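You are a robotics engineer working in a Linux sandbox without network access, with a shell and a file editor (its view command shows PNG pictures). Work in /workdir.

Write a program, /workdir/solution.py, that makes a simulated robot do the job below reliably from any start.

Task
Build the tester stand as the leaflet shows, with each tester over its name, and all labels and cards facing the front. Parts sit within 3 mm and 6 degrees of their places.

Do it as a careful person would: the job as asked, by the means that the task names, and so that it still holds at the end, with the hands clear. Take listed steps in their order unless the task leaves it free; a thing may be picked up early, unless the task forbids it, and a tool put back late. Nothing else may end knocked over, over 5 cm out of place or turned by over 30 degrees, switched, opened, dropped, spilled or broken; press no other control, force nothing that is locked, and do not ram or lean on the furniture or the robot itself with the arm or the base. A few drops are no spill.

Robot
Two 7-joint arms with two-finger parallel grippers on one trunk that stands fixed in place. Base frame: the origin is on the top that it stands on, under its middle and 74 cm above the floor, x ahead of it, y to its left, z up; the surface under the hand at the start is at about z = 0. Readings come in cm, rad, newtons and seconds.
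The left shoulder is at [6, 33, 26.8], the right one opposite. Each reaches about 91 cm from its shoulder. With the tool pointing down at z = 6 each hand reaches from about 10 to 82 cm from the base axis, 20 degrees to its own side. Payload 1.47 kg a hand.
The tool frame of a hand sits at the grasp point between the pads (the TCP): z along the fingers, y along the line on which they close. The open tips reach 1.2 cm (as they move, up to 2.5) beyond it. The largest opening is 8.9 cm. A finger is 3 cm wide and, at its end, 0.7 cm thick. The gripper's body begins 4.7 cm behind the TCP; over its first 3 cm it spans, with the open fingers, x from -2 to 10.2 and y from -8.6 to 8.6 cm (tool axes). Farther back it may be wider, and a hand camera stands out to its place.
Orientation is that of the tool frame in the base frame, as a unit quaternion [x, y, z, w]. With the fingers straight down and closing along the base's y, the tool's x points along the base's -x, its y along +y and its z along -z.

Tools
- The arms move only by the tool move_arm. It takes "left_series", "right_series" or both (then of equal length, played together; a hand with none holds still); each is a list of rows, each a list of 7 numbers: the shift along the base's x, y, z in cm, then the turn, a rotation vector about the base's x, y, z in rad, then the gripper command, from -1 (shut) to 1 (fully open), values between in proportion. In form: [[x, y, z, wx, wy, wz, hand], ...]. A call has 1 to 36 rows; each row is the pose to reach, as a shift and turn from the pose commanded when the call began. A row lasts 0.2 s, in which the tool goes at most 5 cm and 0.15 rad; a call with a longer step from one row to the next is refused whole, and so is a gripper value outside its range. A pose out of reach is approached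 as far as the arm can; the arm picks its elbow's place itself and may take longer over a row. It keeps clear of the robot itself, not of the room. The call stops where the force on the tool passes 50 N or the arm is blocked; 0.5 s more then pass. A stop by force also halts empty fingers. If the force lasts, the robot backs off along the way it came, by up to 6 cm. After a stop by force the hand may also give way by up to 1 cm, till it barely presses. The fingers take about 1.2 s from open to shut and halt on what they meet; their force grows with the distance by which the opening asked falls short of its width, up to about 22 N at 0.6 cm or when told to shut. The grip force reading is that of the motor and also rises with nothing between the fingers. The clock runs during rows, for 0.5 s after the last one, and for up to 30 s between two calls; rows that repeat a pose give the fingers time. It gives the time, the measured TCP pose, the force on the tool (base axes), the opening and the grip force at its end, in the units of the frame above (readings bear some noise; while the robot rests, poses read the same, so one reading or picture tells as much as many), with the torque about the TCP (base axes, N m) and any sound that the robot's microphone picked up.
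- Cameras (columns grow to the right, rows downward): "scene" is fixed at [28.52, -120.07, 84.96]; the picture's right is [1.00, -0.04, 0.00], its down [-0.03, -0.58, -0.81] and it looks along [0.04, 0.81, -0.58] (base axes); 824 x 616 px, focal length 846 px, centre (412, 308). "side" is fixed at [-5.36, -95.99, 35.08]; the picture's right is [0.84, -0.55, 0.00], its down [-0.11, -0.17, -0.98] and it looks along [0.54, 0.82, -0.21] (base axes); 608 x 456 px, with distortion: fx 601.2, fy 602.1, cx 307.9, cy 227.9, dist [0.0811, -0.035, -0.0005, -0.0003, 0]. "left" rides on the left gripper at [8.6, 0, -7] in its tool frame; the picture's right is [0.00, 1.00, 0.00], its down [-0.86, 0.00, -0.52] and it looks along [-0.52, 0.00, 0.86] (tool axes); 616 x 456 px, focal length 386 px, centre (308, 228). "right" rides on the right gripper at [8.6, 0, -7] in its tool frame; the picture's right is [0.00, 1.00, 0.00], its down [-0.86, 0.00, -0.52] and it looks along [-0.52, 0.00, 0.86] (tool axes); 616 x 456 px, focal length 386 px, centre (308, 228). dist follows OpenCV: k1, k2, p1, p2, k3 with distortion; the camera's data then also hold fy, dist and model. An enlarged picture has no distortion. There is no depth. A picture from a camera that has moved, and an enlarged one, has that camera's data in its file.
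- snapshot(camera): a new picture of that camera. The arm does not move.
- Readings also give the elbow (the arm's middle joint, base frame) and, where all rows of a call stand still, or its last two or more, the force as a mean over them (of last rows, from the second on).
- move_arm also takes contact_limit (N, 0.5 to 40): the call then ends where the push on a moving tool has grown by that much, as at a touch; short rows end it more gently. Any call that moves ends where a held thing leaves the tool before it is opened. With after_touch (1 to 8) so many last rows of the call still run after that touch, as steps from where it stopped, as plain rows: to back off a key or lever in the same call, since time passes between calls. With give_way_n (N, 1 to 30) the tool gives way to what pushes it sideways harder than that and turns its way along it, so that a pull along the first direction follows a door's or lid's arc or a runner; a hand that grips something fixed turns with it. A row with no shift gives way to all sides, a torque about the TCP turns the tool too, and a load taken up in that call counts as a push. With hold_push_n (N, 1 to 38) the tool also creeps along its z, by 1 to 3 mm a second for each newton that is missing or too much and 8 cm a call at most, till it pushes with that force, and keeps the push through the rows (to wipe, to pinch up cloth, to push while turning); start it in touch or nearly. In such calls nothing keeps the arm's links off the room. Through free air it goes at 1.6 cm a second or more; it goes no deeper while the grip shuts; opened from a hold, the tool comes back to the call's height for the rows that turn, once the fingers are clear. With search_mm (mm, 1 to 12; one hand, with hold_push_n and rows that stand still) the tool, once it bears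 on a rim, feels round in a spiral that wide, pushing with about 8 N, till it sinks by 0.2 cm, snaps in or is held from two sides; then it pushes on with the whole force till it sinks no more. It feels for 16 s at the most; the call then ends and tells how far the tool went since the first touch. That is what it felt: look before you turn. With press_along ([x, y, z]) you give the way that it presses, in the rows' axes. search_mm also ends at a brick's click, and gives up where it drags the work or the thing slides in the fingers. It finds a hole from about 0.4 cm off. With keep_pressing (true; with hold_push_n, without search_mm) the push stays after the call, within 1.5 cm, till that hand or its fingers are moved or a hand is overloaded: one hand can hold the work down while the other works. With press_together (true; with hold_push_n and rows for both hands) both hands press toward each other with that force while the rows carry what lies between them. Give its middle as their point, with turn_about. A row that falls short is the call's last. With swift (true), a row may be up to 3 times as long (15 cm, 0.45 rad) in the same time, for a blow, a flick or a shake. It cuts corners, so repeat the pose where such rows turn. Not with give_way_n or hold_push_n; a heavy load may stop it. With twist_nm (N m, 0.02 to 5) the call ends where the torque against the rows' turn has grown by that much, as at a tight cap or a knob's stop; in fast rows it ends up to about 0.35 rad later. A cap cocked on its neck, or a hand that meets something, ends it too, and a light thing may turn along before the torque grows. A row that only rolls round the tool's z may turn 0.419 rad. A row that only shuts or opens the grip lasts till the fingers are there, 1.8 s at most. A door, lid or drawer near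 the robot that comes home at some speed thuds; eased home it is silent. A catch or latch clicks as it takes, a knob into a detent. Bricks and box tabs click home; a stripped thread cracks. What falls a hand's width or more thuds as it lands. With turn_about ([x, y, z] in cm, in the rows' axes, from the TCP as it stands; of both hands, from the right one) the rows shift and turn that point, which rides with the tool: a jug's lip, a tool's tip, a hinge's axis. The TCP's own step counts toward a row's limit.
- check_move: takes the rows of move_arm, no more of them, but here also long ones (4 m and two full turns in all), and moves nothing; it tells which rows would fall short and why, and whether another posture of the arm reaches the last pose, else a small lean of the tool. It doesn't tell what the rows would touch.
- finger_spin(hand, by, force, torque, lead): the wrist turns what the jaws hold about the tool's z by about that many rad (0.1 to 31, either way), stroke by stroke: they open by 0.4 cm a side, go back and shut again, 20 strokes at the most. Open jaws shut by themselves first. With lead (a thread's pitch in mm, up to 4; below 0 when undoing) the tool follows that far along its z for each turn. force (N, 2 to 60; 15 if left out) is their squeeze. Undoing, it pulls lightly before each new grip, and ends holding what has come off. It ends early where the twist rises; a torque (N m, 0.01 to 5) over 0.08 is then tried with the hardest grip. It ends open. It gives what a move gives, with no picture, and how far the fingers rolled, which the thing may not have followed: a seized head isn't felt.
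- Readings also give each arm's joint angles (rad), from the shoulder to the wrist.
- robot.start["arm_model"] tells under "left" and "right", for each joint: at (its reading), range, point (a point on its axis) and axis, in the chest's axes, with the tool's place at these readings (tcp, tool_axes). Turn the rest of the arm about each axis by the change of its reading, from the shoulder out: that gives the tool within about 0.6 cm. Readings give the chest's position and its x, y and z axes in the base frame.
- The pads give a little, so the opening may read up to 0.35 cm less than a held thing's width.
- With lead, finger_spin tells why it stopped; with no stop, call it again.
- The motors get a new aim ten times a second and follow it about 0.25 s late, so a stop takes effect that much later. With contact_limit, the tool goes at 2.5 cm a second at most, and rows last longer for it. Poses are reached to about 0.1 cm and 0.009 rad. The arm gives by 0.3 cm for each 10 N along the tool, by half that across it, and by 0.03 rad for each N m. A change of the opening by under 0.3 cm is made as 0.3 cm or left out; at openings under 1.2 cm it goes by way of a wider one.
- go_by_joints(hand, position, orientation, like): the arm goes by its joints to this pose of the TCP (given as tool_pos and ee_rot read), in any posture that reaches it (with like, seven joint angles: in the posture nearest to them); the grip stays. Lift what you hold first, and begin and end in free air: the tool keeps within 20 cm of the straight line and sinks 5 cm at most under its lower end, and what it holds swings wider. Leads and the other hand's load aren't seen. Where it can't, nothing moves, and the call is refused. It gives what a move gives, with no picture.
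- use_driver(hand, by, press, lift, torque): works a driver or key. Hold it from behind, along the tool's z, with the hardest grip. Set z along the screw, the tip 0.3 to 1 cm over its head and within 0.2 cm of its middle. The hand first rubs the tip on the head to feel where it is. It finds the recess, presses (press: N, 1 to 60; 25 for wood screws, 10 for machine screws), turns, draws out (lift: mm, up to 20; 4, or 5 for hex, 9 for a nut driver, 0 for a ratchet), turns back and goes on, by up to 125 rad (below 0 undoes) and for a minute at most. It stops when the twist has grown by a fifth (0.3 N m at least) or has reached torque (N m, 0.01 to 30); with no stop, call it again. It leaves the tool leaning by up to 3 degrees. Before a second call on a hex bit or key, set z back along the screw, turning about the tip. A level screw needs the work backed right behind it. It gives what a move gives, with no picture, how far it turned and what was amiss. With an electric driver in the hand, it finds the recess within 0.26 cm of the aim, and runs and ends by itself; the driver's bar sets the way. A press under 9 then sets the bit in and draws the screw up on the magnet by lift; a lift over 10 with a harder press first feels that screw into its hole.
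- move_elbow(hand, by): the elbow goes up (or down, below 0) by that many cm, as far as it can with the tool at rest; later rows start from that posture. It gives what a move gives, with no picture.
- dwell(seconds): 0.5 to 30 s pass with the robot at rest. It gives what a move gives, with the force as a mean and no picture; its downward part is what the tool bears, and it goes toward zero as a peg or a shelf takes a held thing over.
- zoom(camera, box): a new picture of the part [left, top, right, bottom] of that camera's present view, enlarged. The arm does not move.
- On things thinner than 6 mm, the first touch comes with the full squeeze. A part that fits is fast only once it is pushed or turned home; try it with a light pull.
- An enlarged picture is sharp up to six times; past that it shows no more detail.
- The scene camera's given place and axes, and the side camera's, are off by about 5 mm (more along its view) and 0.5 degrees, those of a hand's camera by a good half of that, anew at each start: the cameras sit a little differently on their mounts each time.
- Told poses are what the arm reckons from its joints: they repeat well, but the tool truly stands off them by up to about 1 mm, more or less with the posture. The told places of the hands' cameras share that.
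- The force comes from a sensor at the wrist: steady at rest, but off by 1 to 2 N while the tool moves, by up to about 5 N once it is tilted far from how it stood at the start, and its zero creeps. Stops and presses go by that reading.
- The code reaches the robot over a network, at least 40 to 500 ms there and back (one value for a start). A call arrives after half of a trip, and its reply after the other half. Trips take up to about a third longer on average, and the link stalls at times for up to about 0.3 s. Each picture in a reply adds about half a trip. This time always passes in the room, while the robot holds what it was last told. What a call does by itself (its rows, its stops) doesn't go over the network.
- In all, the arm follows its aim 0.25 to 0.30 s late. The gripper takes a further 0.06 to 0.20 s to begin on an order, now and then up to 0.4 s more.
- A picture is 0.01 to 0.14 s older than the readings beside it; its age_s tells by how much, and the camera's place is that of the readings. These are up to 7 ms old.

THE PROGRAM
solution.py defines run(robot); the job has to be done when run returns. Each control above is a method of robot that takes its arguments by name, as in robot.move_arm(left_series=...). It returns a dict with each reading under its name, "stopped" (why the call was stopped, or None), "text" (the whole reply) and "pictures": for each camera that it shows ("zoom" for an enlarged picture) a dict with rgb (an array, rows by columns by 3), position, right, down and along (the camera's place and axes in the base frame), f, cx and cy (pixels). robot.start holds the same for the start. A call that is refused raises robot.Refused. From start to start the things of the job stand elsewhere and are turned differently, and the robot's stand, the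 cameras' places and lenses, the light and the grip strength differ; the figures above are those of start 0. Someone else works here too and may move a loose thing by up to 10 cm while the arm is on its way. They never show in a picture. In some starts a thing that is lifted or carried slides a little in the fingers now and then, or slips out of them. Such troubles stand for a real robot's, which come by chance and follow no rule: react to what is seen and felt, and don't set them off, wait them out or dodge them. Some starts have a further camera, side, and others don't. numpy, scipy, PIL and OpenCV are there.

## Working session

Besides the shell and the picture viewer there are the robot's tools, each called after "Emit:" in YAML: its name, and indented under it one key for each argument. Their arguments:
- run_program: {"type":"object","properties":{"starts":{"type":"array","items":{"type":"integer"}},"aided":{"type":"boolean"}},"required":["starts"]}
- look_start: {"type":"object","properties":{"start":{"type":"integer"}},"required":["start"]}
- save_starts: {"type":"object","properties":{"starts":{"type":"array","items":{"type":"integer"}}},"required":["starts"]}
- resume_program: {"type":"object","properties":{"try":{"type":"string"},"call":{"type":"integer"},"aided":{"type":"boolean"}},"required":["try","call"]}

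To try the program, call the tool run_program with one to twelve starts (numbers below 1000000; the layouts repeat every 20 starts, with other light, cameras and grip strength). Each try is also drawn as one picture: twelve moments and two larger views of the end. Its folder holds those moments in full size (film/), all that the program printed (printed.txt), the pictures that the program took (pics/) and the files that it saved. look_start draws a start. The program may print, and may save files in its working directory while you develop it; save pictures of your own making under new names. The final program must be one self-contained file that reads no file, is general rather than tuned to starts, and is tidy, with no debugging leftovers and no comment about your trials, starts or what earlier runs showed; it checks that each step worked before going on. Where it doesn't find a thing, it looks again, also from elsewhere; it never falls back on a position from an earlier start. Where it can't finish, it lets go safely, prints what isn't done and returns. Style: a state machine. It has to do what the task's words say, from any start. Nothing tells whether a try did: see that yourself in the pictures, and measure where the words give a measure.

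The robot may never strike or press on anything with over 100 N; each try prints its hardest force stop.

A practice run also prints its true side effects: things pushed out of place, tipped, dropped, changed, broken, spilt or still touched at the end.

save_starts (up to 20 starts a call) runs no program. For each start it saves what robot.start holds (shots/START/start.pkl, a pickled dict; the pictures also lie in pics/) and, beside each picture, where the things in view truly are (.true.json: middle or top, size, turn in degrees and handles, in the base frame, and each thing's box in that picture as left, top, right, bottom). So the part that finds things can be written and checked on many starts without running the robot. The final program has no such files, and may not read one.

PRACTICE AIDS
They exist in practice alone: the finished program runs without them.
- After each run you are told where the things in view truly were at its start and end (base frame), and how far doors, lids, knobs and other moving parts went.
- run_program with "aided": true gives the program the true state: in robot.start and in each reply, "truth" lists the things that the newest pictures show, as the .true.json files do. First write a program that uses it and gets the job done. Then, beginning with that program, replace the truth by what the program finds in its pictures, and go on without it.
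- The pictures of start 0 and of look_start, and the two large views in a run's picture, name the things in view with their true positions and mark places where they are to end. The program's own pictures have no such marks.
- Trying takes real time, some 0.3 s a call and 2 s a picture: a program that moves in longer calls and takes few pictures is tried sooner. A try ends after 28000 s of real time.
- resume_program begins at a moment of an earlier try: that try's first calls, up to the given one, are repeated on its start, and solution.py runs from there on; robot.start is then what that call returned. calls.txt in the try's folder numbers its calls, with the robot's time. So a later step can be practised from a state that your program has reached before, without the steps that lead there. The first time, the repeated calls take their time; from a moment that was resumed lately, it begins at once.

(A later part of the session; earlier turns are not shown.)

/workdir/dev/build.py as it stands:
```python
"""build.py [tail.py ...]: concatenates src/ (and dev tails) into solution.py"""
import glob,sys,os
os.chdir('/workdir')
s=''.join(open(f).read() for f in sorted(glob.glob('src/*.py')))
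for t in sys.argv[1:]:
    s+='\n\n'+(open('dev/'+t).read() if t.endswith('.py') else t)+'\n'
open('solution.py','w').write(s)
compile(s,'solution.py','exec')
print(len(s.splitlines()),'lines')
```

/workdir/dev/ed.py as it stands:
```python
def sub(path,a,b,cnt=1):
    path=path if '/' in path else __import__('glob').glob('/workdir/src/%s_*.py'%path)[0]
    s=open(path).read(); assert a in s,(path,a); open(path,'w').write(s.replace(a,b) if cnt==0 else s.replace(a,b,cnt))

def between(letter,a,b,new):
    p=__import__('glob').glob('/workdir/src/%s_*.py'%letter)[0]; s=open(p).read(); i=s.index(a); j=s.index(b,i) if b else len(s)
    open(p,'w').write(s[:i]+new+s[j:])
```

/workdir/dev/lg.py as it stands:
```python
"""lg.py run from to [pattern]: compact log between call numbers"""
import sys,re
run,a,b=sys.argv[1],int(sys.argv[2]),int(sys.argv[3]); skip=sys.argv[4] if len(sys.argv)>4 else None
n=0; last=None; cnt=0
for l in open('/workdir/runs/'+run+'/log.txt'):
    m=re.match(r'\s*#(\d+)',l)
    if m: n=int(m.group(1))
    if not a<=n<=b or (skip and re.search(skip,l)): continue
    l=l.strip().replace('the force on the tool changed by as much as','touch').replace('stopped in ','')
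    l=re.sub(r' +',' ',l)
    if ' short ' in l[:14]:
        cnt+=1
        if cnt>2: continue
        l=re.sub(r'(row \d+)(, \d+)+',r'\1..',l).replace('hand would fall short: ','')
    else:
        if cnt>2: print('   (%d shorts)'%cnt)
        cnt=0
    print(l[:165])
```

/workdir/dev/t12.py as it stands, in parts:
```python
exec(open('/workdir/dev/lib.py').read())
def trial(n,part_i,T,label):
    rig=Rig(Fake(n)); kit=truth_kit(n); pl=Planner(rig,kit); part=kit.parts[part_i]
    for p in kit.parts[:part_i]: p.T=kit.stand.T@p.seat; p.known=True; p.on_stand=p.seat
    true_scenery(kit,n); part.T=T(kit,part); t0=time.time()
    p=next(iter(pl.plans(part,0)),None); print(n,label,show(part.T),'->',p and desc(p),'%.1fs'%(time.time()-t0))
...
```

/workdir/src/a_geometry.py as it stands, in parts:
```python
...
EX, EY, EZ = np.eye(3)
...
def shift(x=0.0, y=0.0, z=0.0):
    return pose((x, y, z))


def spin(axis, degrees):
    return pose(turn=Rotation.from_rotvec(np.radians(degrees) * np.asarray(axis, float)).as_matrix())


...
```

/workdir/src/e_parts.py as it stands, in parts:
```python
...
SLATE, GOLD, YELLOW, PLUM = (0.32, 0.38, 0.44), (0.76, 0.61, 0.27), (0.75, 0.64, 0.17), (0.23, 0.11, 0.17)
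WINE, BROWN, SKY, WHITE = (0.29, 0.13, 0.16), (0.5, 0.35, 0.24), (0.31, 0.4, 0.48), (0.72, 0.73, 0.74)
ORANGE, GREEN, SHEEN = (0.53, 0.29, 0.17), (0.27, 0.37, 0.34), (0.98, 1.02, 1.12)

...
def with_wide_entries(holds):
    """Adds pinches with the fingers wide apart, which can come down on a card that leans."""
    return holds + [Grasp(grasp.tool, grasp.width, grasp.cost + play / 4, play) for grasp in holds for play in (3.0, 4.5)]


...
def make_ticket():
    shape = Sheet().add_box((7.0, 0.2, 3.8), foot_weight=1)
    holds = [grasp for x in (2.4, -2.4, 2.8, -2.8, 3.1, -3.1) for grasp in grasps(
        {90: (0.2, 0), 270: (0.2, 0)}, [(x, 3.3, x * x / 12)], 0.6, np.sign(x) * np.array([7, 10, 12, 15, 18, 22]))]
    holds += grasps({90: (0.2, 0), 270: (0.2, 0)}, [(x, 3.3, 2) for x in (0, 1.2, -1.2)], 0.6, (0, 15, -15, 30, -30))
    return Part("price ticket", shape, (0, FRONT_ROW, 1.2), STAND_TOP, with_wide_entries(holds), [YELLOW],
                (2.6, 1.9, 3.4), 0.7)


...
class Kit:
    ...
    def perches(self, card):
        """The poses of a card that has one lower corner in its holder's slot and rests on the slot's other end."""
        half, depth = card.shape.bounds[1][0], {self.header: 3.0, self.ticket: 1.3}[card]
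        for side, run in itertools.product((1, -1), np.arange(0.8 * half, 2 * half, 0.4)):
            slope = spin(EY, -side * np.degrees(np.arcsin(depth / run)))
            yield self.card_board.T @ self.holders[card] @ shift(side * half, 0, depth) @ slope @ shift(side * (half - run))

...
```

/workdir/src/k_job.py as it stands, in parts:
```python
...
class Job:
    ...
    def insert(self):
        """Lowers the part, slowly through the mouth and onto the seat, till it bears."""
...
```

View /workdir/v/a.png

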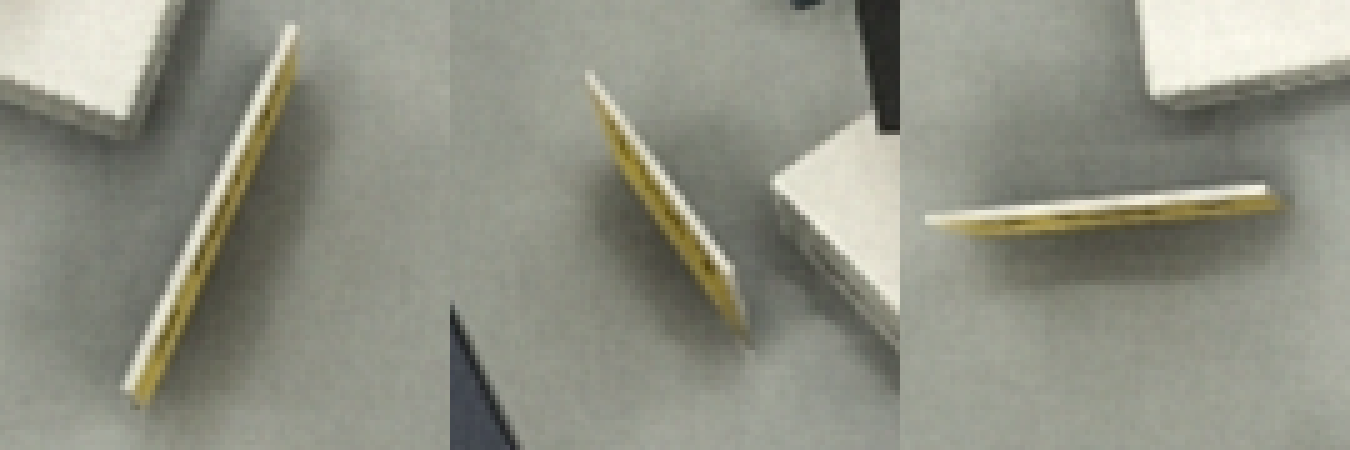

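```bash
cd /workdir && cat > /tmp/e4.py <<'EOF'
import sys; sys.path.insert(0,'/workdir/dev')
from ed import *
sub('e','ORANGE, GREEN, SHEEN = (0.53, 0.29, 0.17), (0.27, 0.37, 0.34), (0.98, 1.02, 1.12)','ORANGE, GREEN, STRAW, SHEEN = (0.53, 0.29, 0.17), (0.27, 0.37, 0.34), (0.72, 0.65, 0.38), (0.98, 1.02, 1.12)')
sub('e','with_wide_entries(holds), [YELLOW],','with_wide_entries(holds), [YELLOW, STRAW],')
EOF
python3 /tmp/e4.py; export OMP_NUM_THREADS=1 OPENBLAS_NUM_THREADS=1; python3 dev/t13.py 039_start4:930 039_start4:986 | grep -v sock; cat dev/t5.py dev/t12.py
```

```text
039_start4:930 truth [12.5, 7.5, 1.9] -85.0 0
   1s
   up [12.8  7.3  2.3] -> [12.64  7.52  1.9 ] y-85 t0 s 0.97 True [0.98, 0.96, 0.96]
   up [12.8  7.8  1.9] -> [12.64  7.52  1.9 ] y-85 t0 s 0.97 True [0.98, 0.97, 0.96]
   up [12.8  7.3  2.3] -> [12.64  7.52  1.9 ] y-85 t0 s 0.97 True [0.98, 0.96, 0.96]
   up [12.8  6.8  1.9] -> [12.64  7.52  1.9 ] y-85 t0 s 0.97 True [0.98, 0.96, 0.96]
   up [12.8  8.3  2.3] -> [12.61  7.86  1.88] y-85 t0 s 0.92 True [0.94, 0.94, 0.88]
   3s
   fall [12.8  7.8  0.7] -> [13.12  7.67  0.13] y94 t90 s 0.70 False [0.64, 0.66, 0.78]
   fall [20.3 -4.7  6.7] -> [20.34 -4.61  6.71] y-56 t16 s 0.45 True [0.47, 0.44, 0.43]
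   fall [19.3 -2.2  6.7] -> [19.34 -2.58  6.59] y109 t11 s 0.48 True [0.49, 0.49, 0.46]
   fall [19.8 -3.2  6.7] -> [19.97 -3.34  6.07] y-87 t13 s 0.48 True [0.48, 0.5, 0.45]
   fall [20.3 -3.2  6.7] -> [20.25 -3.42  6.65] y-81 t18 s 0.53 True [0.53, 0.5, 0.55]
   6s
039_start4:986 truth [12.5, 7.5, 1.9] -85.0 0
   1s
   up [12.5  7.5  2.3] -> [12.66  7.53  1.9 ] y-85 t0 s 0.95 True [0.98, 0.94, 0.94]
   up [12.5  7.5  1.9] -> [12.66  7.53  1.9 ] y-85 t0 s 0.95 True [0.98, 0.94, 0.94]
   up [12.5  7.5  2.3] -> [12.66  7.53  1.9 ] y-85 t0 s 0.95 True [0.98, 0.94, 0.94]
   up [12.5  8.5  1.9] -> [12.66  7.53  1.9 ] y-85 t0 s 0.95 True [0.98, 0.94, 0.93]
   up [12.5  6.5  1.9] -> [12.73  6.62  1.91] y-85 t0 s 0.85 True [0.86, 0.84, 0.84]
   3s
   fall [20.  -4.   5.8] -> [20.09 -3.91  4.29] y-81 t0 s 0.49 True [0.5, 0.46, 0.5]
   fall [20.  -3.5  4.9] -> [20.6  -3.83  4.79] y-78 t10 s 0.59 True [0.56, 0.55, 0.66]
   fall [20.  -3.   5.8] -> [20.34 -3.41  5.45] y-79 t9 s 0.58 True [0.6, 0.53, 0.62]
   fall [20.  -4.5  6.7] -> [19.92 -4.38  4.31] y-57 t0 s 0.41 False [0.4, 0.42, 0.41]
   fall [20.  -3.5  4.9] -> [19.84 -3.37  4.29] y-69 t0 s 0.37 True [0.46, 0.27, 0.38]
   6s
"""t5.py run call [real]: plans offline for the part last looked at before that call"""
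exec(open('/workdir/dev/lib.py').read())
run,n=sys.argv[1],int(sys.argv[2])
R=[r for r in pickle.load(open('/workdir/runs/'+run+'/rec.pkl','rb')) if r['n']<=n]; r=R[-1]
kit=rec_kit(r); part=[p for p in kit.parts if p.name==r['things'][0]][0]; lay=int(run.split('start')[1])%20
for p in kit.parts:
    if apart(p.T,kit.seat_line(p,p.T))[0]<.3: p.on_stand=inverse(kit.stand.T)@p.T
true_scenery(kit,lay)
rig=Rig(Fake(lay)); pl=Planner(rig,kit); print(part.name,show(part.T))
t0=time.time(); last=None; k=0
for i,p in enumerate(pl.plans(part,0)):
    key=p.part,type(p.grasp),p.final,p.final or tilt(p.goal)>20,p.grasp.play,p.grasp.roll
    k=k+1 if key==last else 0; last=key
    if k<1: print(i,'%.0fs'%(time.time()-t0),desc(p))
print('end %.0fs'%(time.time()-t0))
exec(open('/workdir/dev/lib.py').read())
def trial(n,part_i,T,label):
    rig=Rig(Fake(n)); kit=truth_kit(n); pl=Planner(rig,kit); part=kit.parts[part_i]
    for p in kit.parts[:part_i]: p.T=kit.stand.T@p.seat; p.known=True; p.on_stand=p.seat
    true_scenery(kit,n); part.T=T(kit,part); t0=time.time()
    p=next(iter(pl.plans(part,0)),None); print(n,label,show(part.T),'->',p and desc(p),'%.1fs'%(time.time()-t0))
for n in (0,6,11):
    trial(n,2,lambda k,p:k.card_board.T@k.holders[p],'holder')
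    trial(n,7,lambda k,p:k.card_board.T@k.holders[p],'holder')
    for x,y in ((14,14),(16,22),(14,2),(18,28),(13,-5)):
        trial(n,7,lambda k,p:k.set_on_floor(p,shift(x,y)@spin(EZ,-88)),'standing')
    for a in (-45,-30,-15,15,30,45):
        trial(n,7,lambda k,p:k.set_on_floor(p,k.card_board.T@shift(0,-1)@spin(EX,a)),'lean%d'%a)
        trial(n,2,lambda k,p:k.set_on_floor(p,k.card_board.T@shift(0,3)@spin(EX,a)),'lean%d'%a)
    for a in (-27,17):
        trial(n,7,lambda k,p:raised(k.set_on_floor(p,k.card_board.T@shift(5,-6)@spin(EY,a)),0),'roll%d'%a)
```

```bash
cd /workdir && export OMP_NUM_THREADS=1 OPENBLAS_NUM_THREADS=1; cat > dev/t14.py <<'EOF'
exec(open('/workdir/dev/t12.py').read().split('for n in (0,6,11)')[0])
for n in map(int,sys.argv[1:]):
    trial(n,7,lambda k,p:k.card_board.T@k.holders[p],'holder')
    trial(n,7,lambda k,p:shift(12.5,7.5)@spin(EZ,-85),'near')
    for x in (-12,-8,-5,-2,0,4): trial(n,7,lambda k,p:k.stand.T@shift(x,-6.0),'front%d'%x)
    for x,y in ((-5,-4.5),(-8,-3.5),(1,-3.5)): trial(n,7,lambda k,p:k.stand.T@shift(x,y,2.4),'on%d'%x)
    for i in (0,5,12,17): trial(n,7,lambda k,p:list(k.perches(p))[i],'perch')
EOF
(python3 dev/t14.py 2 > /tmp/a.txt & python3 dev/t14.py 4 > /tmp/b.txt; wait); cat /tmp/a.txt /tmp/b.txt | sed 's/price ticket Grasp//g' | cut -c1-230
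```

```text
2 holder [25.01 32.4   0.8 ] yaw -87.0 tilt 0.0 ->  R2.6 at5.1 play1.8 roll0 yaw 93>85 tilt 12 2.1s
2 near [12.5  7.5  0. ] yaw -85.0 tilt 0.0 ->  R2.3 at5.1 play1.8 roll0 yaw -85>-95 tilt 7 2.0s
2 front-12 [28.07 19.08  0.  ] yaw -95.0 tilt 0.0 ->  R2.4 at5.1 play1.8 roll0 yaw -95>-95 tilt 7 2.2s
2 front-8 [27.72 15.09  0.  ] yaw -95.0 tilt 0.0 ->  R6.1 at5.1 play1.8 roll-10 yaw -95>-90 tilt 7 @[ 32.31 -12.86   0.6 ] yaw -90.0 tilt 0.0 |  L2.2 at5.1 play1.8 roll0 yaw 90>85 tilt 7 29.1s
2 front-5 [27.46 12.1   0.  ] yaw -95.0 tilt 0.0 ->  R6.5 at5.4 play1.2 roll-10 yaw -95>-90 tilt 7 @[ 32.31 -12.86   0.6 ] yaw -90.0 tilt 0.0 |  L2.2 at5.1 play1.8 roll0 yaw 90>85 tilt 7 26.6s
2 front-2 [27.2   9.12  0.  ] yaw -95.0 tilt 0.0 ->  R6.3 at5.4 play1.2 roll-10 yaw -95>-90 tilt 7 @[ 32.31 -12.86   0.6 ] yaw -90.0 tilt 0.0 |  L2.2 at5.1 play1.8 roll0 yaw 90>85 tilt 7 27.1s
2 front0 [27.02  7.12  0.  ] yaw -95.0 tilt 0.0 ->  L6.3 at5.4 play1.2 roll10 yaw 85>90 tilt 7 @[ 32.31 -12.86   0.6 ] yaw -90.0 tilt 0.0 |  L2.2 at5.1 play1.8 roll0 yaw 90>85 tilt 7 27.4s
2 front4 [26.67  3.14  0.  ] yaw -95.0 tilt 0.0 ->  L6.3 at5.4 play1.2 roll10 yaw 85>90 tilt 7 @[ 32.31 -12.86   0.6 ] yaw -90.0 tilt 0.0 |  L2.2 at5.1 play1.8 roll0 yaw 90>85 tilt 7 26.4s
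2 on-5 [28.95 11.97  2.4 ] yaw -95.0 tilt 0.0 ->  R5.9 at5.2 play1.8 roll0 yaw -95>-90 tilt 0 @[ 32.31 -12.86   0.6 ] yaw -90.0 tilt 0.0 |  L2.2 at5.1 play1.8 roll0 yaw 90>85 tilt 7 14.0s
2 on-8 [30.21 14.87  2.4 ] yaw -95.0 tilt 0.0 ->  R2.3 at5.1 play1.8 roll0 yaw -95>-95 tilt 7 2.3s
2 on1 [29.43  5.91  2.4 ] yaw -95.0 tilt 0.0 ->  L5.4 at5.1 play1.0 roll0 yaw 85>90 tilt 7 @[ 32.31 -12.86   0.6 ] yaw -90.0 tilt 0.0 |  L2.2 at5.1 play1.8 roll0 yaw 90>85 tilt 7 28.1s
2 perch [25.22 28.28  2.42] yaw -87.0 tilt 27.7 ->  R3.8 at5.1 play1.8 roll0 yaw -87>-95 tilt 10 1.9s
2 perch [25.13 30.15  1.75] yaw -87.0 tilt 15.7 ->  R3.0 at5.1 play1.8 roll0 yaw -87>-95 tilt 2 2.1s
2 perch [24.81 36.17  2.22] yaw -87.0 tilt 24.0 ->  R3.1 at5.1 play1.8 roll0 yaw -87>-95 tilt 17 2.2s
2 perch [24.91 34.25  1.67] yaw -87.0 tilt 14.5 ->  R2.7 at5.1 play1.8 roll0 yaw 93>85 tilt 26 2.2s
4 holder [20.9 23.   0.8] yaw -90.0 tilt 0.0 ->  R2.9 at5.1 play1.8 roll0 yaw 90>102 tilt 7 2.4s
4 near [12.5  7.5  0. ] yaw -85.0 tilt 0.0 ->  R2.1 at5.1 play1.8 roll0 yaw -85>-78 tilt 7 2.3s
4 front-12 [14.24  7.59  0.  ] yaw -78.0 tilt 0.0 ->  R2.1 at5.1 play1.8 roll0 yaw -78>-78 tilt 7 2.3s
4 front-8 [15.07  3.68  0.  ] yaw -78.0 tilt 0.0 ->  R6.1 at5.1 play1.8 roll-10 yaw -78>-90 tilt 7 @[ 32.2  -28.67   0.6 ] yaw -90.0 tilt 0.0 |  R2.1 at5.1 play1.8 roll0 yaw -90>-78 tilt 7 29.3s
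4 front-5 [15.69  0.74  0.  ] yaw -78.0 tilt 0.0 ->  R6.5 at5.4 play1.2 roll-10 yaw -78>-90 tilt 7 @[ 32.2  -28.67   0.6 ] yaw -90.0 tilt 0.0 |  R2.1 at5.1 play1.8 roll0 yaw -90>-78 tilt 7 25.8s
4 front-2 [16.32 -2.19  0.  ] yaw -78.0 tilt 0.0 ->  R6.3 at5.4 play1.2 roll-10 yaw -78>-90 tilt 7 @[ 32.2  -28.67   0.6 ] yaw -90.0 tilt 0.0 |  R2.1 at5.1 play1.8 roll0 yaw -90>-78 tilt 7 25.4s
4 front0 [16.73 -4.15  0.  ] yaw -78.0 tilt 0.0 ->  L6.3 at5.4 play1.2 roll10 yaw 102>-0 tilt 7 @[ 27.7  -19.67   0.6 ] yaw -180.0 tilt 0.0 |  R2.1 at5.1 play1.8 roll0 yaw 180>-78 tilt 7 26.8s
4 front4 [17.56 -8.06  0.  ] yaw -78.0 tilt 0.0 ->  L6.3 at5.4 play1.2 roll10 yaw 102>-0 tilt 7 @[ 27.7  -19.67   0.6 ] yaw -180.0 tilt 0.0 |  R2.1 at5.1 play1.8 roll0 yaw 180>-78 tilt 7 25.0s
4 on-5 [17.16  1.06  2.4 ] yaw -78.0 tilt 0.0 ->  R5.9 at5.2 play1.8 roll0 yaw -78>-135 tilt 0 @[14.2  11.83  0.  ] yaw -135.0 tilt 0.0 |  R2.1 at5.1 play1.8 roll0 yaw -135>-78 tilt 7 10.4s
4 on-8 [17.51  4.2   2.4 ] yaw -78.0 tilt 0.0 ->  R2.1 at5.1 play1.8 roll0 yaw -78>-78 tilt 7 2.5s
4 on1 [19.38 -4.61  2.4 ] yaw -78.0 tilt 0.0 ->  L5.3 at5.1 play1.0 roll0 yaw 102>-0 tilt 7 @[ 27.7  -19.67   0.6 ] yaw -180.0 tilt 0.0 |  R2.1 at5.1 play1.8 roll0 yaw 180>-78 tilt 7 24.8s
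4 perch [20.9  18.88  2.42] yaw -90.0 tilt 27.7 ->  R3.3 at5.1 play1.8 roll0 yaw -90>-78 tilt 10 1.9s
4 perch [20.9  20.75  1.75] yaw -90.0 tilt 15.7 ->  R2.9 at5.1 play1.8 roll0 yaw 90>102 tilt 9 2.2s
4 perch [20.9  26.77  2.22] yaw -90.0 tilt 24.0 ->  R2.1 at5.1 play1.8 roll0 yaw -90>-78 tilt 17 1.9s
4 perch [20.9  24.85  1.68] yaw -90.0 tilt 14.5 ->  R2.3 at5.1 play1.8 roll0 yaw -90>-78 tilt 7 1.9s
```

```bash
cd /workdir && python3 dev/build.py dbg.py "DROPS={'price ticket':3}; PHASES=(.15,.8,.05); CAP=1700" inj.py
```

```text
2746 lines
```

Emit:
run_program:
  starts: [1,3,5,8,9,12]
  aided: true

```text
start 1: the program ran to its end; ended at 1924 s after 1104 calls; force stops 0; side effects: none; picture: runs/040_start1/film.png
truly, at the start (base frame, cm): tester stand middle [22.7, -5.2, 1.2], turned -97.0 degrees; plinth middle [18.9, -27.2, 2.2], turned 5.0 degrees; night lotion tester middle [31.3, -33.3, 5.9], turned -90.0 degrees; hand lotion tester middle [22.5, -35.3, 5.4], turned 165.0 degrees; foot talc tester middle [33.3, -26.7, 4.8], turned 39.0 degrees; grooved post middle [25.0, 28.4, 5.8], turned -86.0 degrees; grooved post middle [25.9, 15.4, 5.8], turned -86.0 degrees; header card middle [32.1, 22.3, 9.3], turned -86.0 degrees; price ticket middle [20.1, 21.5, 2.7], turned -86.0 degrees; tester stand leaflet middle [51.7, -41.4, 13.3], turned -92.0 degrees; baby t-shirt middle [49.1, -2.0, 3.8], its own corners (two of the hem, then the upper outer ends) [[44.3, -5.6, 0.6], [47.6, -4.2, 0.6], [57.3, -7.1, 1.1], [45.5, 7.2, 0.5]], the middle of its top edge [57.2, 2.5, 1.1], 24% lying open; linen basket middle [48.5, -1.0, 3.5], turned -90.0 degrees; tester board middle [26.5, -28.5, 0.3], turned -90.0 degrees; card board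 middle [25.9, 21.9, 1.9], turned -86.0 degrees
truly, at the end (base frame, cm): tester stand middle [22.7, -5.2, 1.2], turned -97.0 degrees; plinth middle [22.6, -5.2, 3.2], turned 83.0 degrees; night lotion tester middle [22.6, -5.2, 8.6], turned -95.0 degrees; hand lotion tester middle [23.4, 1.9, 5.7], turned -96.0 degrees; foot talc tester middle [21.7, -12.4, 5.1], turned -96.0 degrees; grooved post middle [28.0, 3.4, 5.4], turned -96.0 degrees; grooved post middle [25.9, -14.8, 5.4], turned -97.0 degrees; header card middle [26.9, -5.7, 10.9], turned -97.0 degrees; price ticket middle [18.4, -4.8, 3.1], turned -97.0 degrees; pump head middle [26.0, -77.0, 18.9], turned -90.0 degrees; tester stand leaflet middle [51.7, -41.4, 13.3], turned -92.0 degrees; screw collar middle [26.0, -75.0, 13.5], turned -90.0 degrees; lotion pump middle [26.0, -75.0, 12.0], turned -90.0 degrees; bulk lotion bottle middle [26.0, -75.0, 6.9], turned -90.0 degrees; tester board middle [26.5, -28.5, 0.3], turned -90.0 degrees
Trouble: the left hand was stopped on its way: injected: the held thing left the tool.
Trouble: the left hand was stopped on its way: injected: the held thing left the tool.
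Trouble: the right hand was stopped on its way: injected: the held thing left the tool.
The tester stand is built.

start 3: the program ran to its end; ended at 1835 s after 1135 calls; force stops 0; side effects: none; picture: runs/040_start3/film.png
truly, at the start (base frame, cm): tester stand middle [25.7, 0.7, 1.2], turned -93.0 degrees; plinth middle [22.9, -18.3, 2.2], turned -95.0 degrees; night lotion tester middle [31.7, -26.7, 5.9], turned -90.0 degrees; hand lotion tester middle [22.1, -26.8, 5.4], turned -90.0 degrees; foot talc tester middle [33.7, -15.7, 4.8], turned 146.0 degrees; grooved post middle [26.1, 35.0, 5.8], turned -96.0 degrees; grooved post middle [24.6, 22.1, 5.8], turned -96.0 degrees; header card middle [32.0, 27.8, 9.3], turned -96.0 degrees; price ticket middle [20.1, 29.1, 2.7], turned -96.0 degrees; tester stand leaflet middle [53.0, -38.6, 13.3], turned -99.0 degrees; baby t-shirt middle [49.1, 3.0, 3.8], its own corners (two of the hem, then the upper outer ends) [[44.3, -0.6, 0.6], [47.6, 0.8, 0.6], [57.3, -2.1, 1.1], [45.5, 12.2, 0.5]], the middle of its top edge [57.2, 7.5, 1.1], 24% lying open; tester board middle [26.9, -21.9, 0.3], turned -90.0 degrees; linen basket middle [48.5, 4.0, 3.5], turned -90.0 degrees; card board middle [25.8, 28.5, 1.9], turned -96.0 degrees
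truly, at the end (base frame, cm): tester stand middle [25.7, 0.7, 1.2], turned -93.0 degrees; plinth middle [25.6, 0.7, 3.2], turned 87.0 degrees; night lotion tester middle [25.6, 0.7, 8.6], turned -95.0 degrees; hand lotion tester middle [26.0, 7.9, 5.7], turned -93.0 degrees; foot talc tester middle [25.0, -6.6, 5.1], turned -94.0 degrees; grooved post middle [30.5, 9.6, 5.4], turned -93.0 degrees; grooved post middle [29.4, -8.7, 5.4], turned -94.0 degrees; header card middle [30.0, 0.4, 10.9], turned -93.0 degrees; price ticket middle [21.3, 0.9, 3.1], turned -94.0 degrees; pump head middle [26.0, -72.0, 18.9], turned -90.0 degrees; screw collar middle [26.0, -70.0, 13.5], turned -90.0 degrees; lotion pump middle [26.0, -70.0, 12.0], turned -90.0 degrees; tester stand leaflet middle [53.0, -38.6, 13.3], turned -99.0 degrees; bulk lotion bottle middle [26.0, -70.0, 6.9], turned -90.0 degrees; card board middle [25.8, 28.5, 1.9], turned -96.0 degrees
Trouble: the left hand was stopped on its way: stopped in row 22 (left hand): the held thing left the tool; the commanded pose is now the measured one.
Trouble: the right hand was stopped on its way: injected: the held thing left the tool.
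Trouble: the right hand was stopped on its way: injected: the held thing left the tool.
Trouble: the right hand was stopped on its way: injected: the held thing left the tool.
The tester stand is built.

start 5: the program ran to its end; ended at 2085 s after 1011 calls; force stops 0; side effects: none; picture: runs/040_start5/film.png
truly, at the start (base frame, cm): tester stand middle [23.4, 13.5, 1.2], turned -89.0 degrees; plinth middle [22.1, -5.2, 2.2], turned -148.0 degrees; night lotion tester middle [31.6, -15.1, 5.9], turned 87.0 degrees; hand lotion tester middle [21.7, -17.5, 5.4], turned -85.0 degrees; foot talc tester middle [30.5, -7.4, 4.8], turned -85.0 degrees; grooved post middle [26.0, 43.0, 5.8], turned -90.0 degrees; grooved post middle [26.0, 30.0, 5.8], turned -90.0 degrees; header card middle [32.7, 36.5, 9.3], turned -90.0 degrees; price ticket middle [20.7, 36.5, 2.7], turned -90.0 degrees; baby t-shirt middle [49.1, 12.9, 3.8], its own corners (two of the hem, then the upper outer ends) [[44.3, 9.4, 0.6], [47.6, 10.8, 0.6], [57.3, 7.9, 1.1], [45.5, 22.2, 0.5]], the middle of its top edge [57.2, 17.4, 1.1], 24% lying open; linen basket middle [48.5, 14.0, 3.5], turned -90.0 degrees; card board middle [26.5, 36.5, 1.9], turned -90.0 degrees; tester stand leaflet middle [54.7, -24.9, 13.3], turned -95.0 degrees; tester board middle [26.1, -12.3, 0.3], turned -85.0 degrees
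truly, at the end (base frame, cm): tester stand middle [23.4, 13.5, 1.2], turned -89.0 degrees; plinth middle [23.2, 13.5, 3.2], turned -89.0 degrees; night lotion tester middle [23.2, 13.5, 8.6], turned -88.0 degrees; hand lotion tester middle [23.1, 20.8, 5.7], turned -89.0 degrees; foot talc tester middle [23.3, 6.4, 5.1], turned -90.0 degrees; grooved post middle [27.5, 22.7, 5.4], turned -89.0 degrees; grooved post middle [27.7, 4.5, 5.4], turned -89.0 degrees; header card middle [27.6, 13.5, 10.9], turned -89.0 degrees; price ticket middle [21.8, -12.3, 0.7], turned -90.0 degrees; pump head middle [26.0, -62.0, 18.9], turned -90.0 degrees; screw collar middle [26.0, -60.0, 13.5], turned -90.0 degrees; lotion pump middle [26.0, -60.0, 12.0], turned -90.0 degrees; bulk lotion bottle middle [26.0, -60.0, 6.9], turned -90.0 degrees; card board middle [26.5, 36.5, 1.9], turned -90.0 degrees; tester stand leaflet middle [54.7, -24.9, 13.3], turned -95.0 degrees
Trouble: the right hand was stopped on its way: injected: the held thing left the tool.
Trouble: the right hand was stopped on its way: injected: the held thing left the tool.
Trouble: no hand can take the price ticket.
Trouble: no hand can take the price ticket.

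start 8: the program ran to its end; ended at 2979 s after 1914 calls; force stops 0; side effects: none; picture: runs/040_start8/film.png
truly, at the start (base frame, cm): tester stand middle [33.4, 8.2, 1.2], turned -88.0 degrees; plinth middle [26.6, -14.3, 2.2], turned -113.0 degrees; night lotion tester middle [32.4, -26.4, 5.9], turned -43.0 degrees; hand lotion tester middle [26.2, -24.8, 5.4], turned 78.0 degrees; foot talc tester middle [32.4, -14.8, 4.8], turned -91.0 degrees; grooved post middle [30.1, 37.7, 5.8], turned -88.0 degrees; grooved post middle [30.4, 24.8, 5.8], turned -88.0 degrees; header card middle [37.0, 31.4, 9.3], turned -88.0 degrees; price ticket middle [25.0, 31.1, 2.7], turned -88.0 degrees; card board middle [30.8, 31.3, 1.9], turned -88.0 degrees; tester board middle [27.6, -19.2, 0.3], turned -91.0 degrees; baby t-shirt middle [54.1, 7.9, 3.8], its own corners (two of the hem, then the upper outer ends) [[49.3, 4.4, 0.6], [52.6, 5.8, 0.6], [62.3, 2.9, 1.1], [50.5, 17.2, 0.5]], the middle of its top edge [62.2, 12.4, 1.1], 24% lying open; linen basket middle [53.5, 9.0, 3.5], turned -90.0 degrees; tester stand leaflet middle [56.8, -33.2, 13.3], turned -84.0 degrees
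truly, at the end (base frame, cm): tester stand middle [33.4, 8.2, 1.2], turned -88.0 degrees; plinth middle [33.2, 8.1, 3.2], turned -88.0 degrees; night lotion tester middle [33.2, 8.2, 8.6], turned -89.0 degrees; hand lotion tester middle [33.0, 15.4, 5.7], turned -88.0 degrees; foot talc tester middle [33.4, 0.9, 5.1], turned -88.0 degrees; grooved post middle [37.3, 17.4, 5.4], turned 92.0 degrees; grooved post middle [37.8, -0.8, 5.4], turned -88.0 degrees; header card middle [37.6, 8.3, 10.9], turned -88.0 degrees; price ticket middle [20.7, 23.3, 0.5], turned 3.0 degrees; tester board middle [27.6, -19.2, 0.3], turned -91.0 degrees; tester stand leaflet middle [56.8, -33.2, 13.3], turned -84.0 degrees; baby t-shirt middle [54.1, 7.9, 3.8], its own corners (two of the hem, then the upper outer ends) [[49.3, 4.4, 0.6], [52.6, 5.8, 0.6], [62.3, 2.9, 1.1], [50.5, 17.2, 0.5]], the middle of its top edge [62.2, 12.4, 1.1], 24% lying open; linen basket middle [53.5, 9.0, 3.5], turned -90.0 degrees; card board middle [30.7, 31.3, 1.9], turned -88.0 degrees
Trouble: the right hand was stopped on its way: injected: the held thing left the tool.
Trouble: the right hand was stopped on its way: injected: the held thing left the tool.
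Trouble: the price ticket is not to be seen.
Trouble: the price ticket is not to be seen.
Trouble: the price ticket is not to be seen.
Trouble: the price ticket is not to be seen.
Trouble: the price ticket is not to be seen.
Trouble: the price ticket is not to be seen.
Trouble: the price ticket is not to be seen.

start 9: the program ran to its end; ended at 1690 s after 1025 calls; force stops 0; side effects: none; picture: runs/040_start9/film.png
truly, at the start (base frame, cm): tester stand middle [25.0, 0.3, 1.2], turned -97.0 degrees; plinth middle [22.7, -17.6, 2.2], turned -49.0 degrees; night lotion tester middle [28.6, -28.8, 5.9], turned -91.0 degrees; hand lotion tester middle [19.0, -28.6, 5.4], turned -91.0 degrees; foot talc tester middle [28.8, -19.5, 4.8], turned -91.0 degrees; grooved post middle [26.2, 31.7, 5.8], turned -92.0 degrees; grooved post middle [25.7, 18.7, 5.8], turned -92.0 degrees; header card middle [32.6, 24.9, 9.3], turned -92.0 degrees; price ticket middle [20.7, 25.4, 2.7], turned -92.0 degrees; baby t-shirt middle [49.1, 3.0, 3.8], its own corners (two of the hem, then the upper outer ends) [[44.3, -0.6, 0.6], [47.6, 0.8, 0.6], [57.3, -2.1, 1.1], [45.5, 12.2, 0.5]], the middle of its top edge [57.2, 7.5, 1.1], 24% lying open; linen basket middle [48.5, 4.0, 3.5], turned -90.0 degrees; tester stand leaflet middle [52.3, -37.2, 13.3], turned -77.0 degrees; card board middle [26.5, 25.1, 1.9], turned -92.0 degrees; tester board middle [23.9, -23.9, 0.3], turned -91.0 degrees
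truly, at the end (base frame, cm): tester stand middle [25.0, 0.3, 1.2], turned -97.0 degrees; plinth middle [24.9, 0.3, 3.2], turned -97.0 degrees; night lotion tester middle [24.9, 0.3, 8.6], turned -98.0 degrees; hand lotion tester middle [25.7, 7.4, 5.7], turned -97.0 degrees; foot talc tester middle [24.0, -6.9, 5.1], turned -96.0 degrees; grooved post middle [30.2, 8.8, 5.4], turned -97.0 degrees; grooved post middle [28.2, -9.3, 5.4], turned -96.0 degrees; header card middle [29.2, -0.3, 10.9], turned -97.0 degrees; price ticket middle [20.7, 0.7, 3.1], turned -96.0 degrees; pump head middle [26.0, -72.0, 18.9], turned -90.0 degrees; screw collar middle [26.0, -70.0, 13.5], turned -90.0 degrees; lotion pump middle [26.0, -70.0, 12.0], turned -90.0 degrees; tester stand leaflet middle [52.3, -37.2, 13.3], turned -77.0 degrees; bulk lotion bottle middle [26.0, -70.0, 6.9], turned -90.0 degrees
Trouble: the right hand was stopped on its way: injected: the held thing left the tool.
Trouble: the right hand was stopped on its way: injected: the held thing left the tool.
Trouble: injected: left the tool.
The tester stand is built.

start 12: the program ran to its end; ended at 1854 s after 1238 calls; force stops 0; side effects: none; picture: runs/040_start12/film.png
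truly, at the start (base frame, cm): tester stand middle [31.7, -2.9, 1.2], turned -89.0 degrees; plinth middle [29.1, -22.8, 2.2], turned 5.0 degrees; night lotion tester middle [33.9, -30.0, 5.9], turned -22.0 degrees; hand lotion tester middle [25.6, -31.0, 5.4], turned -97.0 degrees; foot talc tester middle [36.2, -22.9, 4.8], turned -97.0 degrees; grooved post middle [31.0, 28.0, 5.8], turned -90.0 degrees; grooved post middle [31.0, 15.0, 5.8], turned -90.0 degrees; header card middle [37.7, 21.5, 9.3], turned -90.0 degrees; price ticket middle [25.7, 21.5, 2.7], turned -90.0 degrees; card board middle [31.5, 21.5, 1.9], turned -90.0 degrees; baby t-shirt middle [54.1, -2.0, 3.8], its own corners (two of the hem, then the upper outer ends) [[49.3, -5.6, 0.6], [52.6, -4.2, 0.6], [62.3, -7.1, 1.1], [50.5, 7.2, 0.5]], the middle of its top edge [62.2, 2.5, 1.1], 24% lying open; linen basket middle [53.5, -1.0, 3.5], turned -90.0 degrees; tester board middle [30.9, -26.8, 0.3], turned -97.0 degrees; tester stand leaflet middle [56.0, -41.1, 13.3], turned -80.0 degrees
truly, at the end (base frame, cm): tester stand middle [31.7, -2.9, 1.2], turned -89.0 degrees; plinth middle [31.5, -2.9, 3.2], turned 91.0 degrees; night lotion tester middle [31.5, -2.9, 8.6], turned -87.0 degrees; hand lotion tester middle [31.3, 4.3, 5.7], turned -89.0 degrees; foot talc tester middle [31.6, -10.0, 5.1], turned -88.0 degrees; grooved post middle [35.7, 6.4, 5.4], turned -89.0 degrees; grooved post middle [36.1, -11.9, 5.4], turned -88.0 degrees; header card middle [35.8, -2.7, 10.9], turned -89.0 degrees; price ticket middle [21.6, -11.1, 0.1], turned -90.0 degrees; pump head middle [31.0, -77.0, 18.9], turned -90.0 degrees; screw collar middle [31.0, -75.0, 13.5], turned -90.0 degrees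; lotion pump middle [31.0, -75.0, 12.0], turned -90.0 degrees; tester stand leaflet middle [56.0, -41.1, 13.3], turned -80.0 degrees; bulk lotion bottle middle [31.0, -75.0, 6.9], turned -90.0 degrees
Trouble: the left hand was stopped on its way: stopped in row 20 (left hand): the held thing left the tool; the commanded pose is now the measured one.
Trouble: the left hand was stopped on its way: injected: the held thing left the tool.
The price ticket is not seen in its place.
Trouble: the right hand was stopped on its way: injected: the held thing left the tool.
Trouble: the grip on the price ticket missed.
Trouble: the grip on the price ticket missed.
Trouble: the grip on the price ticket missed.
Trouble: the price ticket is not seen from its face.
Trouble: no hand can take the price ticket.
Trouble: no hand can take the price ticket.
```

```bash
cd /workdir; for r in runs/040_start{5,8,12}; do echo "== $r"; grep -A40 DROP $r/sum.txt | cut -c1-170 | head -18; done; grep -h "DROP\|plan price" runs/040_start{1,3,9}/sum.txt | cut -c1-150
```

```text
== runs/040_start5
#687 DROP price ticket carry
#690 Trouble: the right hand was stopped on its way: injected: the held thing left the tool.
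#790 plan price ticket [20.6, 34.1, 3.6] yaw -91.0 tilt 18 Grasp 1.8 0.0 left to [ 32.29 -14.56   0.6 ] y-90.0 t0.0
#847 plan price ticket [32.3, -13.3, 2.5] yaw -90.0 tilt 0 Grasp 1.8 0.0 right final
#859 DROP price ticket carry
#862 Trouble: the right hand was stopped on its way: injected: the held thing left the tool.
#1000 Trouble: no hand can take the price ticket.
#1011 Trouble: no hand can take the price ticket.
#1011 GIVE UP price ticket [21.8, -12.3, 0.7] yaw -90.0 tilt 90
== runs/040_start8
#685 DROP price ticket carry
#687 Trouble: the right hand was stopped on its way: injected: the held thing left the tool.
#770 plan price ticket [25.0, 30.1, 3.3] yaw -88.0 tilt 12 Grasp 1.8 0.0 right final
#782 DROP price ticket carry
#784 Trouble: the right hand was stopped on its way: injected: the held thing left the tool.
#950 Trouble: the price ticket is not to be seen.
#1098 Trouble: the price ticket is not to be seen.
#1237 Trouble: the price ticket is not to be seen.
#1414 Trouble: the price ticket is not to be seen.
#1588 Trouble: the price ticket is not to be seen.
#1746 Trouble: the price ticket is not to be seen.
#1914 Trouble: the price ticket is not to be seen.
#1914 CAP
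== runs/040_start12
#798 DROP price ticket carry
#801 Trouble: the left hand was stopped on its way: injected: the held thing left the tool.
#867 The price ticket is not seen in its place.
#876 plan price ticket [27.3, -3.3, 3.7] yaw -89.0 tilt 11 Grasp 1.8 0.0 right to [ 37.42 -33.83   0.6 ] y-90.0 t0.0
#913 plan price ticket [37.4, -34.1, 2.5] yaw -90.0 tilt 0 Grasp 1.8 0.0 right final
#926 DROP price ticket carry
#930 Trouble: the right hand was stopped on its way: injected: the held thing left the tool.
#991 plan price ticket [27.3, -2.6, 3.7] yaw -88.0 tilt 11 Grasp 1.8 0.0 right to [ 19.42 -11.33   0.  ] y-90.0 t0.0
#1023 plan price ticket [21.6, -11.1, 0.1] yaw -90.0 tilt 90 Grasp 1.8 0.0 left final
#1034 Trouble: the grip on the price ticket missed.
#1051 plan price ticket [21.6, -11.1, 0.1] yaw -90.0 tilt 90 Grasp 1.8 0.0 left final
#1061 Trouble: the grip on the price ticket missed.
#1076 plan price ticket [21.6, -11.1, 0.1] yaw -90.0 tilt 90 Grasp 1.8 0.0 right final
#1086 Trouble: the grip on the price ticket missed.
#1101 Trouble: the price ticket is not seen from its face.
#1221 Trouble: no hand can take the price ticket.
#1238 Trouble: no hand can take the price ticket.
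#1238 GIVE UP price ticket [21.6, -11.1, 0.1] yaw -90.0 tilt 90
#727 plan price ticket [20.1, 21.5, 2.7] yaw -86.0 tilt 0 Grasp 1.8 0.0 left final
#740 DROP price ticket carry
#836 plan price ticket [14.9, 12.5, 1.9] yaw -90.0 tilt 0 Grasp 1.8 0.0 left final
#849 DROP price ticket carry
#915 plan price ticket [14.9, 11.9, 1.9] yaw -89.0 tilt 0 Grasp 1.8 0.0 right final
#928 DROP price ticket carry
#992 plan price ticket [17.9, -1.6, 4.3] yaw -96.0 tilt 0 Grasp 1.8 0.0 right to [14.07 -3.    0.  ] y-90.0 t0.0
#1022 plan price ticket [14.0, -2.9, 1.9] yaw -90.0 tilt 0 Grasp 1.8 0.0 left final
#782 plan price ticket [20.1, 29.1, 2.7] yaw -96.0 tilt 0 Grasp 1.8 0.0 right final
#794 DROP price ticket carry
#854 plan price ticket [20.1, 29.2, 2.7] yaw -96.0 tilt 0 Grasp 1.8 0.0 right final
#866 DROP price ticket carry
#944 plan price ticket [20.2, 14.3, 1.9] yaw -95.0 tilt 0 Grasp 1.8 0.0 right final
#956 DROP price ticket carry
#1017 plan price ticket [21.1, 6.3, 4.3] yaw -94.0 tilt 0 Grasp 1.8 0.0 right to [14.35 -5.44  0.  ] y-90.0 t0.0
#1048 plan price ticket [14.4, -5.3, 1.9] yaw -90.0 tilt 0 Grasp 1.8 0.0 left final
#650 plan price ticket [20.7, 25.3, 2.7] yaw -92.0 tilt 0 Grasp 1.8 0.0 right final
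#662 DROP price ticket carry
#750 plan price ticket [20.6, 8.3, 4.3] yaw -94.0 tilt 0 Grasp 1.8 0.0 right final
#762 DROP price ticket carry
#826 plan price ticket [20.6, 4.8, 4.3] yaw -96.0 tilt 0 Grasp 1.8 0.0 right to [14.25 -3.17  0.  ] y-90.0 t0.0
#857 plan price ticket [14.3, -2.9, 1.9] yaw -90.0 tilt 0 Grasp 1.8 0.0 left final
#870 DROP price ticket align
#937 plan price ticket [20.6, 0.2, 3.7] yaw -97.0 tilt 12 Grasp 1.8 0.0 left final
```

```bash
cd /workdir && python3 dev/lg.py 040_start12 985 1036 "short" | cut -c1-190 | head -50; python3 dev/lg.py 040_start5 790 847 "short|track|ink" | cut -c1-190 | head -30
```

```text
#991 t=1415 rt=844 APPROACH price ticket
#995 track price ticket right -> True [27.19 -2.27 1.77] y-88.4 t11.0 err [-0.09 -0.03 -0.06] dyaw -0.4 ttilt 11 sup [0.99]
#996 t=1435 rt=847 TAKE price ticket
#998 move_arm right [27.16, 0.43, 7.41] F [-0.6, -0.1, 0.8] w 1.99
#999 track price ticket right -> True [27.14 -2.23 1.83] y-88.4 t11.0 err [-0.15 0.01 -0.01] dyaw -0.4 ttilt 11 sup [0.98]
width 0.20 held-nominal [ 0.01 -0.07 -0.01 -0.12 0.02 0.24]
#1001 t=1445 rt=851 LIFT price ticket
#1002 move_arm right [27.05, 0.4, 12.2] F [-0.7, -0.4, 0.6] w 0.2
#1003 check_load price ticket right -> True [27.08 -2.48 6.62] y-88.3 t9.8 err [ 0. -0.21 0.1 ] dyaw -0.3 ttilt 11 sup [1.0]
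weight 0.3
#1003 t=1448 rt=852 CARRY price ticket
#1005 t=1452 rt=854 SET_DOWN price ticket
#1006 check_load price ticket right -> True [ 19.42 -11.46 3.14] y-90.1 t0.1 err [-0.08 -0.26 0.04] dyaw -0.1 ttilt 1 sup [1.0]
#1008 move_arm right [19.51, -7.44, 5.77] F [-0.6, -0.1, 0.8] w 0.2
#1009 move_arm right [19.55, -7.41, 5.09] F [-0.4, -0.2, 0.8] w 0.2 row 10 (right hand): touch
#1011 move_arm right [19.48, -7.49, 15.38] F [-0.6, -0.3, 0.8] w 1.2
#1011 t=1464 rt=859 CHOOSE price ticket
#1011 t=1464 rt=859 LOCATE price ticket
#1014 track price ticket right -> True [ 19.74 -11.53 0.15] y-90.0 t9.3 err [-2.17 -0.44 1.93] dyaw -0.0 ttilt 90 sup [0.84]
#1017 track price ticket right -> True [ 19.87 -11.16 0.11] y-82.5 t10.8 err [-1.97 -0.33 1.87] dyaw 7.5 ttilt 90 sup [0.65]
#1017 ink price ticket 0.144
#1017 t=1471 rt=862 MAKE_PLAN price ticket
plan left cost 2.9 w 0.2 yaw -84>-89 lean 7 final
*** plan price ticket [21.6, -11.1, 0.1] yaw -90.0 tilt 90 Grasp 1.8 0.0 left final
#1023 t=1477 rt=871 APPROACH price ticket
#1028 track price ticket left -> True [ 19.87 -10.93 0.26] y-88.3 t12.8 err [-2. -0.16 2.01] dyaw 1.7 ttilt 90 sup [0.7]
#1029 t=1490 rt=875 TAKE price ticket
#1031 move_arm left [18.98, -8.46, 5.74] F [1.6, 0.1, 0.7] w 1.99
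#1032 track price ticket left -> True [ 19.84 -10.68 0.38] y-88.1 t13.9 err [-2.03 0.05 2.13] dyaw 1.9 ttilt 90 sup [0.61]
TROUBLE the grip on the price ticket missed
#1034 t=1500 rt=878 RECOVER price ticket
#1036 move_arm left [19.02, -8.43, 22.0] F [1.5, 0.3, 0.2] w 1.2
#1036 t=1508 rt=881 CHOOSE price ticket
#1036 t=1508 rt=881 LOCATE price ticket
#790 t=1563 rt=769 APPROACH price ticket
#796 t=1591 rt=774 TAKE price ticket
#798 move_arm left [20.49, 38.94, 5.31] F [-1.0, -0.5, 1.3] w 2.04
width 0.20 held-nominal [-0.09 0.01 0.03 -0.07 -0.69 0.14]
#800 t=1603 rt=778 LIFT price ticket
#801 move_arm left [20.52, 38.89, 10.45] F [-1.1, -0.5, 0.9] w 0.2
#802 check_load price ticket left -> True [20.62 33.68 8.26] y-93.0 t42.3 err [-0.05 0.86 0.97] dyaw -2.0 ttilt 18 sup [0.93]
weight 0.4
#802 t=1606 rt=781 CARRY price ticket
#807 t=1629 rt=794 SET_DOWN price ticket
#808 check_load price ticket left -> True [ 32.17 -14.66 3.8 ] y-89.9 t1.3 err [-0.03 -0.02 1.2 ] dyaw 0.1 ttilt 25 sup [1.0]
#810 move_arm left [32.35, -12.18, 8.24] F [-0.2, 0.3, 1.0] w 0.2 row 4 (left hand): touch w
#811 move_arm left [32.35, -12.18, 8.24] F [-0.3, 0.4, 1.1] w 0.2 row 3 (left hand): touch w
#813 move_arm left [32.31, -12.17, 15.32] F [0.0, 0.2, 0.2] w 1.21
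#813 t=1641 rt=800 CHOOSE price ticket
#813 t=1641 rt=800 LOCATE price ticket
#839 search price ticket -> True [ 32.35 -13.33 0.59] y-90.0 t0.0 err [ 0.05 -0.03 -0.01] dyaw -0.0 sup 0.94 cpu 4
#842 t=1712 rt=832 MAKE_PLAN price ticket
plan right cost 2.2 w 0.2 yaw -90>-89 lean 7 final
*** plan price ticket [32.3, -13.3, 2.5] yaw -90.0 tilt 0 Grasp 1.8 0.0 right final
#847 t=1718 rt=837 APPROACH price ticket
```

```bash
cd /workdir && for p in "price ticket" "header card"; do grep -h -B1 "ink $p" runs/03[3-9]*/log.txt runs/040*/log.txt | grep "track $p" | sed 's/.*sup \[\(.*\)\]/\1/' | sort -n | tr '\n' ' '; echo; done; grep -h "search price\|search header" runs/040*/log.txt | head -12 | cut -c1-150
```

```text
0.21 0.65 0.65 0.65 0.66 0.66 0.66 0.67 0.69 0.71 0.72 0.73 0.73 0.73 0.74 0.74 0.74 0.74 0.75 0.75 0.75 0.75 0.76 0.76 0.76 0.77 0.77 0.77 0.77 0.77 0.78 0.78 0.79 0.8 0.8 0.82 0.82 0.85 0.9 0.9 0.92 0.93 0.93 0.94 0.94 0.94 0.94 0.95 0.95 0.95 0.95 0.96 0.96 0.97 0.97 0.97 0.98 0.98 0.98 0.98 0.98 0.98 0.99 0.99 0.99 0.99 0.99 0.99 0.99 0.99 0.99 0.99 0.99 1.0 1.0 1.0 1.0 1.0 1.0 1.0 1.0 1.0 1.0 1.0 1.0 1.0 1.0 1.0 1.0 1.0 1.0 1.0 
0.69 0.72 0.73 0.74 0.75 0.76 0.77 0.77 0.79 0.81 0.85 0.85 0.85 0.86 0.86 0.88 0.92 0.92 0.93 0.93 0.94 0.94 0.95 0.97 0.97 0.98 0.99 1.0 1.0 1.0 1.0 
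    #40 search header card -> True [32.29 22.38  0.79] y-86.1 t0.2 err [ 0.16  0.06 -0.02] dyaw -0.1 sup 0.95 cpu 1
    #43 search price ticket -> True [20.17 21.57  0.8 ] y-86.1 t0.2 err [ 0.07  0.07 -0.  ] dyaw -0.1 sup 0.96 cpu 0
    #795 search price ticket -> True [14.97 12.57  0.01] y-89.8 t0.3 err [0.06 0.07 0.01] dyaw 0.2 sup 0.95 cpu 5
    #874 search price ticket -> True [14.96 11.94  0.  ] y-89.3 t0.3 err [0.05 0.04 0.  ] dyaw -0.3 sup 0.94 cpu 5
    #957 search price ticket -> True [17.88 -1.57  2.4 ] y-96.5 t0.1 err [-0.02  0.03 -0.  ] dyaw -0.5 sup 0.91 cpu 6
    #50 search header card -> True [37.88 21.56  0.76] y-89.9 t0.2 err [ 0.14  0.06 -0.04] dyaw 0.1 sup 0.93 cpu 0
    #54 search price ticket -> True [25.72 21.51  0.78] y-89.9 t0.2 err [ 0.01  0.01 -0.02] dyaw 0.1 sup 0.98 cpu 0
    #822 search price ticket -> True [27.33 -3.69  1.71] y-89.5 t10.9 err [ 0.04 -0.03 -0.12] dyaw -0.5 ttilt 11 sup 0.94 cpu 2
    #953 search price ticket -> True [27.3  -2.22  1.8 ] y-88.6 t10.8 err [-0.02  0.03 -0.03] dyaw -0.6 ttilt 11 sup 0.92 cpu 3
    #1138 search price ticket -> False [ 19.74 -10.44   0.72] y-86.4 t19.7 err [-2.21  0.13  2.41] dyaw 3.6 ttilt 90 sup 0.20 cpu 14
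    #1158 search price ticket -> False [ 19.74 -10.44   0.72] y-86.4 t19.7 err [-2.21  0.13  2.41] dyaw 3.6 ttilt 90 sup 0.15 cpu 7
    #1206 search price ticket -> True [ 19.77 -11.27   0.05] y-90.0 t90.2 err [ 0.07 -0.17 -0.05] dyaw 0.0 ttilt 90 sup 0.95 cpu 20
```

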